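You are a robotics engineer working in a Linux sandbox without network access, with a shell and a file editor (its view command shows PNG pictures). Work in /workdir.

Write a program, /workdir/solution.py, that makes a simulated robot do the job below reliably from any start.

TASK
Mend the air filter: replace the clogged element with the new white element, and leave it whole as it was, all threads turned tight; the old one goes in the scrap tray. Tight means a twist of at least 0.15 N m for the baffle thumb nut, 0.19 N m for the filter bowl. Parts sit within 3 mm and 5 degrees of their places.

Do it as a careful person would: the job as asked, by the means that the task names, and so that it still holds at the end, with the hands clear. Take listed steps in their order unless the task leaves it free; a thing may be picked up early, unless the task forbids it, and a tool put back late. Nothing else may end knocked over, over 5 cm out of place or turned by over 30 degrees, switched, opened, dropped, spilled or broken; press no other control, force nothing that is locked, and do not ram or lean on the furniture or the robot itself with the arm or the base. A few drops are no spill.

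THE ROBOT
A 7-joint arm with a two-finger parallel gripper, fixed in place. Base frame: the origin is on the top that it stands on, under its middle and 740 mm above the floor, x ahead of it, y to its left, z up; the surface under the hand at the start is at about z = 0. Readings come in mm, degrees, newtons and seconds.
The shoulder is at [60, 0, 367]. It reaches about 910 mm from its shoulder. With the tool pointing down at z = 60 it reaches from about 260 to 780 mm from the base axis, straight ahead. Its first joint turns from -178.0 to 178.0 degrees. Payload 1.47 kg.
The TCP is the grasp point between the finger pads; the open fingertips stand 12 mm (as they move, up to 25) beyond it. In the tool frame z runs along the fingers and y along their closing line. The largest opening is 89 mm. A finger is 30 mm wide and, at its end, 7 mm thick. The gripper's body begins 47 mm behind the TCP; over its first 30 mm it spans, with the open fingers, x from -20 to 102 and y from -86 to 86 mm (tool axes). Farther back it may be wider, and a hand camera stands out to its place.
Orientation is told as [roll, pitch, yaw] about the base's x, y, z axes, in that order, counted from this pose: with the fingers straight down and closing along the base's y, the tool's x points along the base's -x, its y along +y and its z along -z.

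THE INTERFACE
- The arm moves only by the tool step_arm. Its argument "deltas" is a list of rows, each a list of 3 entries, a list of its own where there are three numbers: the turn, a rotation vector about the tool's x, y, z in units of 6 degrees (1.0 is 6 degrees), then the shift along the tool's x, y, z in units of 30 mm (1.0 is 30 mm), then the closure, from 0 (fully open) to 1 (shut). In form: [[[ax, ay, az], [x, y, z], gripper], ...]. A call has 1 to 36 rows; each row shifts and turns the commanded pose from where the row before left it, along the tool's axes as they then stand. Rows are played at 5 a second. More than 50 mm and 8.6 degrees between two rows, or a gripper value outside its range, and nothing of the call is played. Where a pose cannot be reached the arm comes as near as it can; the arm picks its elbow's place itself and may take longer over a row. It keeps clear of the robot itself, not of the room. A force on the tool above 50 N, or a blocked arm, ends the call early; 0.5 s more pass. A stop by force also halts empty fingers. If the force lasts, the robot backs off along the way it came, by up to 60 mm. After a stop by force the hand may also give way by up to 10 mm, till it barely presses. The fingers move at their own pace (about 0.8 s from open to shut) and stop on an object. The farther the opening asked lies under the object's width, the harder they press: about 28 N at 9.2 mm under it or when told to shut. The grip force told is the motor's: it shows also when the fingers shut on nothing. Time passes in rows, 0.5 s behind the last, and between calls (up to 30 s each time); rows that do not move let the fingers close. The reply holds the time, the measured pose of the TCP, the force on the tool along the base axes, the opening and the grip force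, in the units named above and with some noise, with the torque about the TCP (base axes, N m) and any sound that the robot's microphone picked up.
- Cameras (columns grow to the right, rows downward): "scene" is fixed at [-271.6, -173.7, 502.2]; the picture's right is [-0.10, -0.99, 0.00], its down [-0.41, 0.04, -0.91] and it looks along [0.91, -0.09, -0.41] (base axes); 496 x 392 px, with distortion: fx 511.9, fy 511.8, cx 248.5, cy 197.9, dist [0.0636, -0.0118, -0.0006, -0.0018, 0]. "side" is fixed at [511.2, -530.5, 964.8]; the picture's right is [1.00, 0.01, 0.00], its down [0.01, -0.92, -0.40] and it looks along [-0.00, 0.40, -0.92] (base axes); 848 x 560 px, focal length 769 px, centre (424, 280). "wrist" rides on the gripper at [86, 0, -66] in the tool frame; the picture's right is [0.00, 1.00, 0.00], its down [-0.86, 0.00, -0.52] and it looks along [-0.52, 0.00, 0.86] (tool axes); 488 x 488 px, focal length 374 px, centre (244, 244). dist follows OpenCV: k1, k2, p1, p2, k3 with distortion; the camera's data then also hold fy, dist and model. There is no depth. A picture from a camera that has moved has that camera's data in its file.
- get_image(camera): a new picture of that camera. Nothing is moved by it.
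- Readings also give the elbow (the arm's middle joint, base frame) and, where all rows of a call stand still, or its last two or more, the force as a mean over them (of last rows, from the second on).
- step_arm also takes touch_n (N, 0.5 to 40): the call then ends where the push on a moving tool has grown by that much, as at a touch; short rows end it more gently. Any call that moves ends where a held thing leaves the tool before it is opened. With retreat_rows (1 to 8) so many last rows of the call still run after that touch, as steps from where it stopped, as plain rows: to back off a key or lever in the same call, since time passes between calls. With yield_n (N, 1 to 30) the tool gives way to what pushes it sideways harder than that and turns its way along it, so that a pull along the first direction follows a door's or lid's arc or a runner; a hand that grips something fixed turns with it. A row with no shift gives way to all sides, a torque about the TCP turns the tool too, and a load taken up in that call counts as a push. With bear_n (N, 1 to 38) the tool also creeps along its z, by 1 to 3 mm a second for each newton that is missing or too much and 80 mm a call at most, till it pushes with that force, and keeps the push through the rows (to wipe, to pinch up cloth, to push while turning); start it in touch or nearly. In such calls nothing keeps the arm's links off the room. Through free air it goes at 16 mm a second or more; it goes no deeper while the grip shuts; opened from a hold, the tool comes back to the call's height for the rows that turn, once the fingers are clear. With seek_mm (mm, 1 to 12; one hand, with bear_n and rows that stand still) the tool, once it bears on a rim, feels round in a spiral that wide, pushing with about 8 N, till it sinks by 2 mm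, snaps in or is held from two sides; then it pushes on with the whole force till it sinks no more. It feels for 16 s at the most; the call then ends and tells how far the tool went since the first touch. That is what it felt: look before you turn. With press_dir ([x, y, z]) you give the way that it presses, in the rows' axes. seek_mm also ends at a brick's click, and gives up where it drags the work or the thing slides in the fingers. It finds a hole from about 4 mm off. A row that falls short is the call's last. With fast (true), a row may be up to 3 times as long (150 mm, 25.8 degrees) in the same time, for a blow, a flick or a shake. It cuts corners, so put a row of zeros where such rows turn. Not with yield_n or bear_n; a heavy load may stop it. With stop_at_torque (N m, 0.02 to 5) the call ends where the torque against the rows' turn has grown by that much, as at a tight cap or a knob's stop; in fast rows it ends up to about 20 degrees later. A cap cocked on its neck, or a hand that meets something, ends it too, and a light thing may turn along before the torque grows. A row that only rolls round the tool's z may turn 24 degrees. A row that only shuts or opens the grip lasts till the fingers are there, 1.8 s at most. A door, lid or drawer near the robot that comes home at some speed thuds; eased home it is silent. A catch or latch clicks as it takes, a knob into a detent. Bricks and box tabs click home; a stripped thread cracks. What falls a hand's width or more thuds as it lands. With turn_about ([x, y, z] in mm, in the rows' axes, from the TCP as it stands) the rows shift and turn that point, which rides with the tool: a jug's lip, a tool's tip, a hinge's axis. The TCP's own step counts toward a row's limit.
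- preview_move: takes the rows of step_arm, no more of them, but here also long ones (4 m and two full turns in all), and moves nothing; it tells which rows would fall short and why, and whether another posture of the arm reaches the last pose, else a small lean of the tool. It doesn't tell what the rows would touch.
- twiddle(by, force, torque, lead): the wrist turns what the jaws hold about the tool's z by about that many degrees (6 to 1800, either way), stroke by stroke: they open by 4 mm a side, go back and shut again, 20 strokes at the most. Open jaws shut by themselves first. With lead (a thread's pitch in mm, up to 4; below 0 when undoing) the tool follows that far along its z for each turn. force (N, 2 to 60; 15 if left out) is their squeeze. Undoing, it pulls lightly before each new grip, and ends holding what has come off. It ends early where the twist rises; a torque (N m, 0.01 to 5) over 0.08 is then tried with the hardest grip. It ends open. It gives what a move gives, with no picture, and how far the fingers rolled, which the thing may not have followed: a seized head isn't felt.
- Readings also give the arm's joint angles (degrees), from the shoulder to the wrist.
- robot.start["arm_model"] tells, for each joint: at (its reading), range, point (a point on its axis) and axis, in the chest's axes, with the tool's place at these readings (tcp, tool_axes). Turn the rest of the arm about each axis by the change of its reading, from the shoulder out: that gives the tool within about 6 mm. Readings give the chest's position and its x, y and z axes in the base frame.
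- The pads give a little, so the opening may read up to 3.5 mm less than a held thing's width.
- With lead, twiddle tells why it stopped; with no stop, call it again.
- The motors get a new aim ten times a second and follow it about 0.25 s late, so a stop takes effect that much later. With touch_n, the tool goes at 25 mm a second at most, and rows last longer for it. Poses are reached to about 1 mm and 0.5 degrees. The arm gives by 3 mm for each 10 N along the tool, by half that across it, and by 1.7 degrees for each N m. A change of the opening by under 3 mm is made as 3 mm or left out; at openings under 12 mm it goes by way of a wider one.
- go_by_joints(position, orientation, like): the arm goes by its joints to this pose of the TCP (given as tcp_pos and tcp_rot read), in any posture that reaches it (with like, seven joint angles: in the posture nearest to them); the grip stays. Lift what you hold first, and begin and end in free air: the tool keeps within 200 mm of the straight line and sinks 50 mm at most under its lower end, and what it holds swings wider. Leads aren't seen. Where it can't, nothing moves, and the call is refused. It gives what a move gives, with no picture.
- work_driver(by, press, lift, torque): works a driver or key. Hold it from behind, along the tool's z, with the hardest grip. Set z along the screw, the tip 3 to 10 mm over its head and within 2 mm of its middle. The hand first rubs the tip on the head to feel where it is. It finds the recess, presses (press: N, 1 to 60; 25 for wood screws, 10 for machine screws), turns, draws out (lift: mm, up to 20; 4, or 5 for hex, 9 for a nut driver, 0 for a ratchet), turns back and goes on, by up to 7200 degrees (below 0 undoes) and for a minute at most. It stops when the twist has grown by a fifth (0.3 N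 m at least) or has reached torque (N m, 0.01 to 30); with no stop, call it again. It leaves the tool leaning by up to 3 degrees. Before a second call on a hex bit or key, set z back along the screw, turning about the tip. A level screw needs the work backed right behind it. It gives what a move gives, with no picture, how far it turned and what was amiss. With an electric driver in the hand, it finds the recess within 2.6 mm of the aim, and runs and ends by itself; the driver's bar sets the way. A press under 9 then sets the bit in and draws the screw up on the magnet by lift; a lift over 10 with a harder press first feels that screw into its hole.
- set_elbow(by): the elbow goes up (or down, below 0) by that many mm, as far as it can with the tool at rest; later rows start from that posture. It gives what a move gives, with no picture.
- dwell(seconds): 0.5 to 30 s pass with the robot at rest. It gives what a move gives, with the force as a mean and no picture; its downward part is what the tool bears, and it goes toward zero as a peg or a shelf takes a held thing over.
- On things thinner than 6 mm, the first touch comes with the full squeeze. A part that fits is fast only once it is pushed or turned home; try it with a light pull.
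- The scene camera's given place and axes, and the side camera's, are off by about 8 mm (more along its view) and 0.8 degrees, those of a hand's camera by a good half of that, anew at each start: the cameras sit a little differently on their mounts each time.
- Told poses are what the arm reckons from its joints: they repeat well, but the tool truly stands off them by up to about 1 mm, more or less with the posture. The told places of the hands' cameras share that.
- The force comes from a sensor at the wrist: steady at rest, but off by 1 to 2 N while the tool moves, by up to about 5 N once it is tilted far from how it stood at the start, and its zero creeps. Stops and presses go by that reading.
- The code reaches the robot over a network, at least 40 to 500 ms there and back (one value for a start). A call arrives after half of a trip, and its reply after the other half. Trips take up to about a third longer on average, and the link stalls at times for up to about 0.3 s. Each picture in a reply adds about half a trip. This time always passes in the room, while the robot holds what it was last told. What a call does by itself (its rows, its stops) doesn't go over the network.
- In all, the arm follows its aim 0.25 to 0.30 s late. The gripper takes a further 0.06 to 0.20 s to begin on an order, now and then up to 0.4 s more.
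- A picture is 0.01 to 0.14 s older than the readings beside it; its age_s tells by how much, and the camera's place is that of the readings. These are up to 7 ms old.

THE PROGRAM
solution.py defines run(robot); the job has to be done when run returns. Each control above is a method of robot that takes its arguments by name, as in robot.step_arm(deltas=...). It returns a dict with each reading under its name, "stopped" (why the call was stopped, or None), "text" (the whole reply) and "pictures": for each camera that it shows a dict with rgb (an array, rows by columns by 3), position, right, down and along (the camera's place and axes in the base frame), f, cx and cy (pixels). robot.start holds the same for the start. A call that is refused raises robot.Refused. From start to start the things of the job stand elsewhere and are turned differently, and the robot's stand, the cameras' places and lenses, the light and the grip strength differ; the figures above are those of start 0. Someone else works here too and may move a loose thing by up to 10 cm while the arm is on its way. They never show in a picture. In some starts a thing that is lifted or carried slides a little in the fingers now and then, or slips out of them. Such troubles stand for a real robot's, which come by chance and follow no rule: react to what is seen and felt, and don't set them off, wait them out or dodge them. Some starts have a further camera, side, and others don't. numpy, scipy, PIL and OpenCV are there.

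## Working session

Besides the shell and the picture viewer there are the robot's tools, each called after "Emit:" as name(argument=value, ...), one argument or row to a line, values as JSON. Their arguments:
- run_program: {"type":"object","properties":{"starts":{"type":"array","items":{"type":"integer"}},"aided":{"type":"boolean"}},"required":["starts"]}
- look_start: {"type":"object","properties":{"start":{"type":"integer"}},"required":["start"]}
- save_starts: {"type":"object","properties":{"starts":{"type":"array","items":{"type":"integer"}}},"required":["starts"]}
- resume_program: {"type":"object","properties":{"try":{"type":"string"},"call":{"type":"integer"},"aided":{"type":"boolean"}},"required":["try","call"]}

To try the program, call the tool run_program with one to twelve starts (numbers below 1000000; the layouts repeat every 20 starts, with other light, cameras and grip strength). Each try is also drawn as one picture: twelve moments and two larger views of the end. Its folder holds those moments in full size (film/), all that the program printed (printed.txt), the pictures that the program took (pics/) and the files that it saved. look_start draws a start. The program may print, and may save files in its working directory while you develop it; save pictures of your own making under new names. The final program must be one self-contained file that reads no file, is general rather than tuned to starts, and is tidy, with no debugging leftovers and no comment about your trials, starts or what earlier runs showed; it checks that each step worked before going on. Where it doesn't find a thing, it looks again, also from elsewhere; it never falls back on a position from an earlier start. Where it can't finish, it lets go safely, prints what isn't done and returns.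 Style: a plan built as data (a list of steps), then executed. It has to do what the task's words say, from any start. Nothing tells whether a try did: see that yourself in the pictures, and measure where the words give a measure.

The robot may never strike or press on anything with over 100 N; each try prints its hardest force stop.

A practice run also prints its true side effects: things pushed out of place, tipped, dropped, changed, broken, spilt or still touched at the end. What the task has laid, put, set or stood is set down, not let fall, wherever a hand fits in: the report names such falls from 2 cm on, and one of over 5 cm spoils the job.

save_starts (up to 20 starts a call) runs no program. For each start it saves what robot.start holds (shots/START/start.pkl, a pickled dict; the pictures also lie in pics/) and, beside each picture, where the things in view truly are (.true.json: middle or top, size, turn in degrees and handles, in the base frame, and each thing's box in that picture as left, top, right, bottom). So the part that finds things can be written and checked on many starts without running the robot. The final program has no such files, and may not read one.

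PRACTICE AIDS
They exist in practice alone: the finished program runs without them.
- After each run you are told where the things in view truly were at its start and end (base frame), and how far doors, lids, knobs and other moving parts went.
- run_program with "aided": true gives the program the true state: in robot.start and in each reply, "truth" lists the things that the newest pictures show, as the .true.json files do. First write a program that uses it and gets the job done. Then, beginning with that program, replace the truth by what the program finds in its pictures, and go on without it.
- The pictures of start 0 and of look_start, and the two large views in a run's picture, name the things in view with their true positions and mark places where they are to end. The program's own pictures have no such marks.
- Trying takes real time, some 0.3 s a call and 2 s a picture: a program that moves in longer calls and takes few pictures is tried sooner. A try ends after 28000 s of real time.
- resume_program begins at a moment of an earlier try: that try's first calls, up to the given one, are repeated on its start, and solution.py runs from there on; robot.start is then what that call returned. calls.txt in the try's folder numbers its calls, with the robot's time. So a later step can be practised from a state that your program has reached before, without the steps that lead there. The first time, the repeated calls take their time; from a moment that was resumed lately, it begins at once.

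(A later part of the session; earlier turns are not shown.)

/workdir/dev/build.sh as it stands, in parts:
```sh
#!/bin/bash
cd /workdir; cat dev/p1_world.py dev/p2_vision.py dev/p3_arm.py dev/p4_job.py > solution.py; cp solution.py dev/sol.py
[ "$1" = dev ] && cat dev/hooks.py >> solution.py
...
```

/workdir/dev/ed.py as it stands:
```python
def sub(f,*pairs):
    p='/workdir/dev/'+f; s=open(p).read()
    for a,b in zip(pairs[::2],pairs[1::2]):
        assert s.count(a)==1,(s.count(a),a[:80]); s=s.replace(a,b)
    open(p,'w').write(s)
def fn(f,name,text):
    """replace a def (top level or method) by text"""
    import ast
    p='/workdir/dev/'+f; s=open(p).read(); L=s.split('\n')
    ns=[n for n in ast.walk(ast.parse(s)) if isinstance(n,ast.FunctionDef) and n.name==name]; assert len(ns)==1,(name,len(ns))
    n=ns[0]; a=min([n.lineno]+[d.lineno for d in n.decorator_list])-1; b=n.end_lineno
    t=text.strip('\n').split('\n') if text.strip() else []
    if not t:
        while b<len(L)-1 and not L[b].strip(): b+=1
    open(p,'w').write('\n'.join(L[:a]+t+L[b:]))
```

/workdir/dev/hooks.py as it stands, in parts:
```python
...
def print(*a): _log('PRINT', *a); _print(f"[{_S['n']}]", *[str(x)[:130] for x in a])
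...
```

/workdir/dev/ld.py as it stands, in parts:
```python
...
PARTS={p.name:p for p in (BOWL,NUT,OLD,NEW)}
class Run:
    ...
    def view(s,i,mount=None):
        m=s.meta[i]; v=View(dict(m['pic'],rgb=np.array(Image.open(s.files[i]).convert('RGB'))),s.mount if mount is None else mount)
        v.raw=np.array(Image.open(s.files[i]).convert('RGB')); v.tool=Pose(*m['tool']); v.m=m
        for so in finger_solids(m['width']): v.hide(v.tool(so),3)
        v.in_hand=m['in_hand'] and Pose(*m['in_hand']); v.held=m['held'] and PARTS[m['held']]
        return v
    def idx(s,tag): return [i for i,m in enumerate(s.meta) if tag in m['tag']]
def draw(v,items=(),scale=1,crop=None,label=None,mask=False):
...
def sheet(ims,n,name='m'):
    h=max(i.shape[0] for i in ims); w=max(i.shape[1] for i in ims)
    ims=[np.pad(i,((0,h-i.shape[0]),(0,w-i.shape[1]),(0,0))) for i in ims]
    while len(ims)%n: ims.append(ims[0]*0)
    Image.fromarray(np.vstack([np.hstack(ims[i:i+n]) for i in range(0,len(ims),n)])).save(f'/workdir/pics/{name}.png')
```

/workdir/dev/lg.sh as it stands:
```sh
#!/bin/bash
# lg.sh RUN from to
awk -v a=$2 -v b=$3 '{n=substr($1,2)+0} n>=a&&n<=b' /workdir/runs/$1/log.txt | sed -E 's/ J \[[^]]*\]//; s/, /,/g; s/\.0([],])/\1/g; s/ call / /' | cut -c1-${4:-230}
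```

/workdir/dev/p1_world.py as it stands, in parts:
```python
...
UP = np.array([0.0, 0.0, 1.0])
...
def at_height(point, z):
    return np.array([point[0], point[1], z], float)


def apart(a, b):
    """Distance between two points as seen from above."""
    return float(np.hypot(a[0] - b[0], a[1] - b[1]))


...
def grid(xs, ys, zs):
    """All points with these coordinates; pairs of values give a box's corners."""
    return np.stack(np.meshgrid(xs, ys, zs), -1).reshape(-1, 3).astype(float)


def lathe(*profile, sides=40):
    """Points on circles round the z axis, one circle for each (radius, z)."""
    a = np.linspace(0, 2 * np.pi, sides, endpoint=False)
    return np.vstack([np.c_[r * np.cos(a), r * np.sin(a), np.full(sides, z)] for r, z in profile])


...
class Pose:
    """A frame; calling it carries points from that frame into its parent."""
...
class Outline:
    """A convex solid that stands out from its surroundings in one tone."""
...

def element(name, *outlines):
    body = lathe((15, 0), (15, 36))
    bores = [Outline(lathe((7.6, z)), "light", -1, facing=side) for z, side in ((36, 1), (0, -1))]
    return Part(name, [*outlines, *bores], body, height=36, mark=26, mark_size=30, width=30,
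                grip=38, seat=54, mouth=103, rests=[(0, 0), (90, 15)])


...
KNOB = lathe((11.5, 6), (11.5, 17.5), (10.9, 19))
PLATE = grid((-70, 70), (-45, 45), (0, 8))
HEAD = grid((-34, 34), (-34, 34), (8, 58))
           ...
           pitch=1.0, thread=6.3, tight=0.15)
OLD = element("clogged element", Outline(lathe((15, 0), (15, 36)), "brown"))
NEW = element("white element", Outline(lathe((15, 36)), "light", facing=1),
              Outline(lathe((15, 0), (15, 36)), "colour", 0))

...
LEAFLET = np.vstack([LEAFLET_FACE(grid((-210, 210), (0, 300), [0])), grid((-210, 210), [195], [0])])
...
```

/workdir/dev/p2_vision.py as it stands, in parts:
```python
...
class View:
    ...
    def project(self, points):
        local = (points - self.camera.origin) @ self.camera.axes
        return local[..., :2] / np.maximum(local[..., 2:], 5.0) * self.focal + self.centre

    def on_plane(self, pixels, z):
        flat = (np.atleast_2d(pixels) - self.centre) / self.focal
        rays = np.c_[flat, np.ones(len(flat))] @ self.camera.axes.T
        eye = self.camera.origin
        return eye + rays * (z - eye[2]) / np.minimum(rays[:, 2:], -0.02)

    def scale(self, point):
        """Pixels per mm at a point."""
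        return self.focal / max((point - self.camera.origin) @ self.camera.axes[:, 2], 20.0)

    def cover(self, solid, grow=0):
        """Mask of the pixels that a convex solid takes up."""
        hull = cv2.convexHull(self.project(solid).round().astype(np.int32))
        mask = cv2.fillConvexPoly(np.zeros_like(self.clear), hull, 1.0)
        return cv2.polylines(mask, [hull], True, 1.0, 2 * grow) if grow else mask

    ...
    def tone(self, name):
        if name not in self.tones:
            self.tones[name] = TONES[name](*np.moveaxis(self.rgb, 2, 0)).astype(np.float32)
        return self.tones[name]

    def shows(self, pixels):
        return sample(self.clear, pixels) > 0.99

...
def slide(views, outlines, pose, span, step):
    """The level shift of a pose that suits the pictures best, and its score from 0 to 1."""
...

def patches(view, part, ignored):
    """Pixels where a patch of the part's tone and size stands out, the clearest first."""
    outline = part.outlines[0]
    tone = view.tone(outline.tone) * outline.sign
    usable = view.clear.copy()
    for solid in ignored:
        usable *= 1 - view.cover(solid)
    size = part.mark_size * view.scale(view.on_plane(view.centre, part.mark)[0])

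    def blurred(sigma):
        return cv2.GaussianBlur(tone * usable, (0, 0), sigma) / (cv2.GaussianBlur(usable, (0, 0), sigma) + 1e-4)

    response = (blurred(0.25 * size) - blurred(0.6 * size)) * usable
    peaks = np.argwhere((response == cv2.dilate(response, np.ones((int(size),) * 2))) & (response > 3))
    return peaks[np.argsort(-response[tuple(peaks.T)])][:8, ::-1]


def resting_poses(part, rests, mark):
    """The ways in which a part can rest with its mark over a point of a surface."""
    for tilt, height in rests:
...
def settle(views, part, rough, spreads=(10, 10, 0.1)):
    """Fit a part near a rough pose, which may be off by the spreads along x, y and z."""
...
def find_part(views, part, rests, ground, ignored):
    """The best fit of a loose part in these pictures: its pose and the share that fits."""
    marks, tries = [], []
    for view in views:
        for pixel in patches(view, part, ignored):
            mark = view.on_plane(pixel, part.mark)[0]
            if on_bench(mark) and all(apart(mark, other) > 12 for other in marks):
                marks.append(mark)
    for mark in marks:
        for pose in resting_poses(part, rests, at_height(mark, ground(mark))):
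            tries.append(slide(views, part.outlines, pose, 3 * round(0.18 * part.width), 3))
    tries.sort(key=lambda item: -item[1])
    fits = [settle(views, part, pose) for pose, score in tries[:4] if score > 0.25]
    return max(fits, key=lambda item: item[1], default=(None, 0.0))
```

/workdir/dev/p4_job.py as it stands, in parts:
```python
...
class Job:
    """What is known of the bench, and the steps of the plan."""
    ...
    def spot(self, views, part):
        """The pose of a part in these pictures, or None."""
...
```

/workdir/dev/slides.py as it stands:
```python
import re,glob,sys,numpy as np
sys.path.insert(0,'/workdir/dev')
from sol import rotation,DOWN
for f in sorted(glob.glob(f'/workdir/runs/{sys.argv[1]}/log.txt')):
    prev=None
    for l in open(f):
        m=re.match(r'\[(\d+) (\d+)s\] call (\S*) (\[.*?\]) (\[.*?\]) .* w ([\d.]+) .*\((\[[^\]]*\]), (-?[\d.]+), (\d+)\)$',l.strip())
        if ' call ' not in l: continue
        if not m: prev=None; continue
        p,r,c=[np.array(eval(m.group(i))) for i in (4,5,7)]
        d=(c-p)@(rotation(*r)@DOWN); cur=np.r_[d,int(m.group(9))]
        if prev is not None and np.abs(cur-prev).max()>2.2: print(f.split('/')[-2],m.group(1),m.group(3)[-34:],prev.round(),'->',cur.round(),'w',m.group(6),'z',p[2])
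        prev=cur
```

View /workdir/pics/m.png

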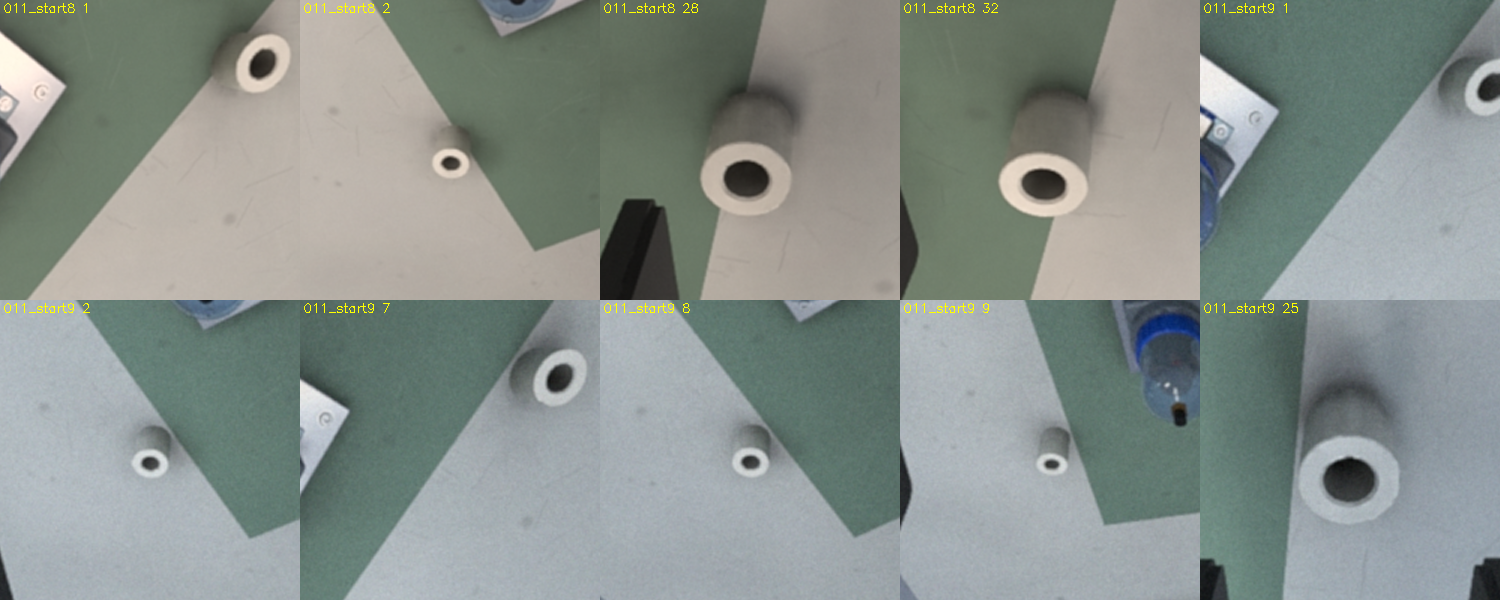

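```bash
cd /workdir/dev
python3 - <<'E'
from ed import *
fn('p2_vision.py','patches','''
def patches(view, part, ignored):
    """Pixels where a round patch of the part's tone and size stands out, the clearest first."""
    outline = part.outlines[0]
    usable = view.clear.copy()
    for solid in ignored:
        usable *= 1 - view.cover(solid)
    size = part.mark_size * view.scale(view.on_plane(view.centre, part.mark)[0])
    response = np.zeros_like(usable)
    for sigma in (0.2 * size, 0.4 * size):
        weight = cv2.GaussianBlur(usable, (0, 0), sigma) + 1e-4
        for channel in cv2.split(view.tone(outline.tone)):
            smooth = cv2.GaussianBlur(channel * usable, (0, 0), sigma) / weight
            xx, yy, xy = (cv2.Sobel(smooth, -1, *order) * sigma ** 2 for order in ((2, 0), (0, 2), (1, 1)))
            roundness = np.sqrt(np.maximum(xx * yy - xy * xy, 0))
            response = np.maximum(response, roundness * usable * (outline.sign * (xx + yy) <= 0))
    peaks = np.argwhere((response == cv2.dilate(response, np.ones((int(size),) * 2))) & (response > 8))
    return peaks[np.argsort(-response[tuple(peaks.T)])][:8, ::-1]
''')
sub('p1_world.py','''NEW = element("white element", Outline(lathe((15, 36)), "light", facing=1),
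              Outline(lathe((15, 0), (15, 36)), "colour", 0))''','''NEW = element("white element", Outline(TUBE, "colour", 0))''',
 'Outline(lathe((15, 0), (15, 36)), "brown")','Outline(TUBE, "brown")',
 '''def element(name, *outlines):
    body = lathe((15, 0), (15, 36))
''','''def element(name, outline):
''','[*outlines, *bores], body, height=36, mark=26','[outline, *bores], TUBE, height=36, mark=22',
 'PLATE = grid(','TUBE = lathe((15, 0), (15, 36))\nPLATE = grid(')
sub('p2_vision.py','3 * round(0.18 * part.width), 3)','3 * round(3 + 0.12 * part.width), 3)')
E
./build.sh dev; cat > bench.py <<'E'
from ld import *
import collections
from multiprocessing import Pool
def job_of(r):
    j=Job.__new__(Job); j.filter,j.tray,j.leaflet,j.mount=r.filter,r.tray,r.leaflet,r.mount; j.places={}; j.held=None; j.lost_at=None; return j
def one(n):
    cv2.setNumThreads(1)
    r=Run(n); j=job_of(r); out=[]
    sets=[[0,1,2]]+[[i] for i in r.idx('find>look')][:7]
    for s in sets:
        vs=[r.view(i) for i in s]
        for part in PARTS.values():
            t=vs[-1].m['truth'].get(part.name)
            if not t: continue
            c=np.array(t['centre']); foot=at_height(c,t['foot_top_z'][0])
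            vis=max(v.shows(v.project(part.body+foot)).mean() for v in vs)
            onf=apart(c,r.filter.origin)<12
            if onf or (len(s)>1 and part is not NEW): vis=-1 if onf else vis
            if vis<0 and part is not NEW and s[0]%3: continue
            if 0<vis<0.95 or (vis==0 and s[0]%2): continue
            t0=time.process_time(); p=j.spot(vs,part); dt=time.process_time()-t0
            e=None if p is None else np.linalg.norm(p(part.height/2*UP)-c)
            out.append((n,s[0],part.name,'vis' if vis>0 else 'onf' if onf else 'out','none' if e is None else 'ok' if e<7 else 'WRONG',p and (p.origin.round().tolist(),round(p.tilt)),c.tolist(),round(dt,1)))
    return out
if __name__=='__main__':
    names=[f.split('/')[-2] for f in sorted(glob.glob(f'/workdir/runs/{sys.argv[1]}/meta.pkl')) if '012_start21' not in f]
    res=sum(Pool(2).map(one,names),[])
    for k,v in sorted(collections.Counter(x[2:5] for x in res).items()): print(k,v)
    print('cpu',np.mean([x[-1] for x in res]),max(x[-1] for x in res))
    for x in [x for x in res if x[4]=='WRONG' or x[3:5]==('vis','none')][:25]: print(*x)
E
time OMP_NUM_THREADS=1 python3 bench.py '011_*'
```

```text
1156 dev/sol.py
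('baffle thumb nut', 'onf', 'WRONG') 1
('baffle thumb nut', 'onf', 'none') 12
('baffle thumb nut', 'out', 'WRONG') 1
('baffle thumb nut', 'out', 'none') 6
('baffle thumb nut', 'vis', 'ok') 18
('clogged element', 'onf', 'none') 8
('clogged element', 'onf', 'ok') 8
('clogged element', 'out', 'none') 10
('clogged element', 'vis', 'ok') 8
('filter bowl', 'onf', 'ok') 8
('filter bowl', 'out', 'none') 8
('filter bowl', 'vis', 'ok') 14
('white element', 'onf', 'WRONG') 4
('white element', 'onf', 'none') 4
('white element', 'onf', 'ok') 2
('white element', 'out', 'WRONG') 6
('white element', 'out', 'none') 3
('white element', 'vis', 'WRONG') 3
('white element', 'vis', 'none') 1
('white element', 'vis', 'ok') 21
cpu 0.6424657534246576 3.7
011_start10 12 baffle thumb nut out WRONG ([247.0, -548.0, 18.0], 110) [396.0, -470.0, 10.0] 0.5
011_start10 12 white element out WRONG ([291.0, -411.0, 55.0], 0) [361.0, -623.0, 18.0] 0.7
011_start10 27 white element onf WRONG ([285.0, -475.0, 23.0], 90) [290.0, -409.0, 72.0] 0.5
011_start3 8 white element out WRONG ([517.0, 232.0, 15.0], 90) [709.0, 266.0, 18.0] 0.8
011_start3 12 white element out WRONG ([289.0, 285.0, 19.0], 90) [709.0, 266.0, 18.0] 0.8
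011_start4 21 white element onf WRONG ([451.0, 9.0, 4.0], 0) [565.0, -156.0, 72.0] 0.3
011_start4 27 baffle thumb nut onf WRONG ([585.0, -183.0, 26.0], 110) [566.0, -156.0, 99.0] 0.7
011_start6 12 white element out WRONG ([559.0, 241.0, 54.0], 0) [688.0, 242.0, 18.0] 0.6
011_start6 21 white element onf WRONG ([368.0, 280.0, 4.0], 0) [560.0, 239.0, 72.0] 0.3
011_start6 27 white element onf WRONG ([363.0, 282.0, 4.0], 0) [560.0, 239.0, 72.0] 0.2
011_start7 12 white element out WRONG ([389.0, -120.0, 54.0], 0) [560.0, -148.0, 18.0] 0.7
011_start8 32 white element vis WRONG ([573.0, 280.0, 23.0], 90) [582.0, 179.0, 18.0] 0.7
011_start9 24 white element out WRONG ([349.0, 43.0, 4.0], 0) [464.0, -319.0, 18.0] 0.2
011_start9 25 white element vis none None [464.0, -319.0, 18.0] 0.8
011_start9 29 white element vis WRONG ([498.0, -171.0, 23.0], 90) [464.0, -319.0, 18.0] 0.6
011_start9 33 white element vis WRONG ([499.0, -170.0, 23.0], 90) [464.0, -319.0, 18.0] 0.5
real	0m50.297s
user	1m34.026s
sys	0m2.315s
```

```bash
cd /workdir/dev && cat > v1.py <<'E'
from ld import *
ims=[]
for n,i in (('011_start9',25),('011_start9',29),('011_start8',32)):
    r=Run(n); v=r.view(i); pk=patches(v,NEW,[r.filter(HEAD),r.leaflet(LEAFLET)])
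    t=at_height(v.m['truth'][NEW.name]['centre'],0); it=[]
    for p in pk:
        m=v.on_plane(p,NEW.mark)[0]
        if apart(m,t)<40:
            q,s=slide([v],NEW.outlines,Pose(at_height(m,0)),21,3); q2,sh=settle([v],NEW,q); print(n,(m-t).round(),(q.origin-t).round(1),round(s,2),(q2.origin-t).round(1),sh); it.append((NEW.outlines,q2,(255,0,0)))
    print('at truth',slide([v],NEW.outlines,Pose(t),0,3)[1])
    im=draw(v,it)
    for k,p in enumerate(pk): cv2.putText(im,str(k),tuple(int(x) for x in p),0,0.5,(255,255,0),1)
    ims.append(im)
sheet(ims,3)
E
python3 v1.py
```

```text
011_start9 [-6.  5. 22.] [ 2.8 -0.9  0. ] 0.67 [0.4 0.8 0. ] 0.5874125874125874
011_start9 [ 18. -15.  22.] [2.6 0.3 0. ] 0.71 [0.4 0.8 0. ] 0.5874125874125874
011_start9 [26. -0. 22.] [ 5.  -0.1  0. ] 0.58 [2.5 0.8 0. ] 0.2847222222222222
at truth 0.6322746276855469
011_start9 [-7.  5. 22.] [ 2.5 -0.8  0. ] 0.65 [0.2 0.5 0. ] 0.6126760563380281
011_start9 [ 18. -15.  22.] [ 2.9 -0.1  0. ] 0.66 [0.2 0.5 0. ] 0.6126760563380281
011_start9 [27. -0. 22.] [ 5.6 -0.   0. ] 0.49 [2.9 0.1 0. ] 0.2517482517482518
at truth 0.6012196339352031
011_start8 [-14.  -1.  22.] [ 1.1 -1.   0. ] 0.73 [ 0.6  0.6 -0. ] 0.7596899224806202
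011_start8 [28.  4. 22.] [7.2 0.9 0. ] 0.48 [ 0.7  0.6 -0. ] 0.751937984496124
at truth 0.7447820810171274
```

View /workdir/pics/m.png

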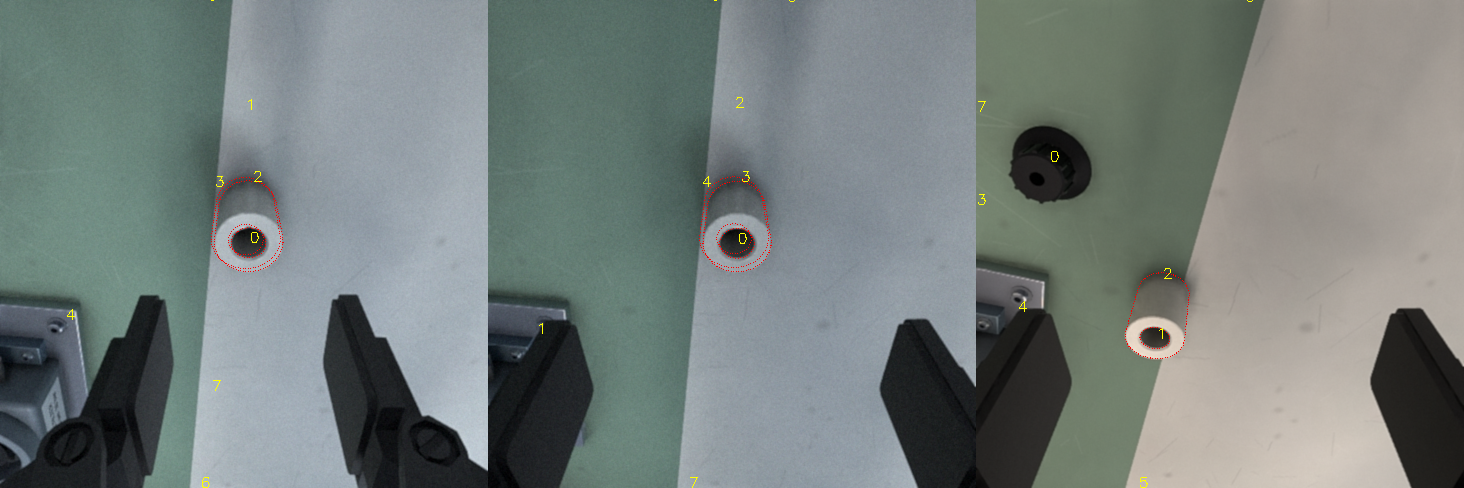

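```bash
cd /workdir/dev && cat > v2.py <<'E'
from ld import *
import collections
D=collections.defaultdict(list)
for f in sorted(glob.glob('/workdir/runs/01[012]_*/meta.pkl')):
    r=Run(f.split('/')[-2]); 
    if r.name=='012_start21': continue
    v=r.view(0); m=cv2.erode(v.tone('is mat'),np.ones((15,15)))>0; c=v.tone('colour'); d=(c[:,2:]-c[:,:-2])[m[:,1:-1]]
    D['noise'].append(1.48*np.median(np.abs(d),0))
    for i in [0,1,2]+r.idx('find>look')+r.idx('take>look')+r.idx('confirm'):
        v=r.view(i)
        for part in PARTS.values():
            t=v.m['truth'].get(part.name)
            if not t or v.held: continue
            p=Pose(at_height(t['centre'],t['foot_top_z'][0]))
            if apart(p.origin,r.filter.origin)<12 and not (part is OLD and 'scrap>take' in v.m['tag']): continue
            if v.shows(v.project(p(part.body))).mean()<0.95: continue
            px=v.rgb[(v.cover(p(part.outlines[0].solid))*v.clear)>0]; R,G,B=np.median(px,0); S=R+G+B+20
            D[part.name].append((S/3,(2*G-R-B)/S,(R-B)/S))
for k,a in D.items(): print(k,len(a)); print(np.percentile(a,[0,5,50,95,100],axis=0).T.round(3))
E
python3 v2.py
```

```text
noise 22
[[0.624 0.651 0.988 1.702 1.899]
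 [1.077 1.144 1.637 2.86  3.196]]
white element 131
[[ 6.06240e+01  7.84470e+01  1.15609e+02  1.79201e+02  2.35998e+02]
 [ 0.00000e+00  7.00000e-03  2.30000e-02  4.70000e-02  6.60000e-02]
 [-6.50000e-02 -5.40000e-02 -2.00000e-02  2.10000e-02  4.40000e-02]]
filter bowl 44
[[ 5.6485e+01  6.4420e+01  7.6826e+01  8.7469e+01  9.9409e+01]
 [-3.1000e-02 -2.9000e-02 -4.0000e-03  1.2000e-02  1.5000e-02]
 [-1.6800e-01 -1.6100e-01 -1.3200e-01 -1.0500e-01 -8.2000e-02]]
baffle thumb nut 89
[[ 1.1823e+01  1.4213e+01  2.2337e+01  3.2143e+01  4.3225e+01]
 [-3.8000e-02 -1.9000e-02  2.0000e-03  3.3000e-02  4.4000e-02]
 [-1.1400e-01 -9.8000e-02 -5.7000e-02  8.0000e-03  1.4000e-02]]
clogged element 53
[[ 2.9548e+01  3.4342e+01  4.4141e+01  5.7670e+01  7.8086e+01]
 [-2.4000e-01 -2.2400e-01 -1.1100e-01  1.2000e-02  3.3000e-02]
 [ 8.6000e-02  1.1400e-01  2.0700e-01  3.2800e-01  3.3400e-01]]
```

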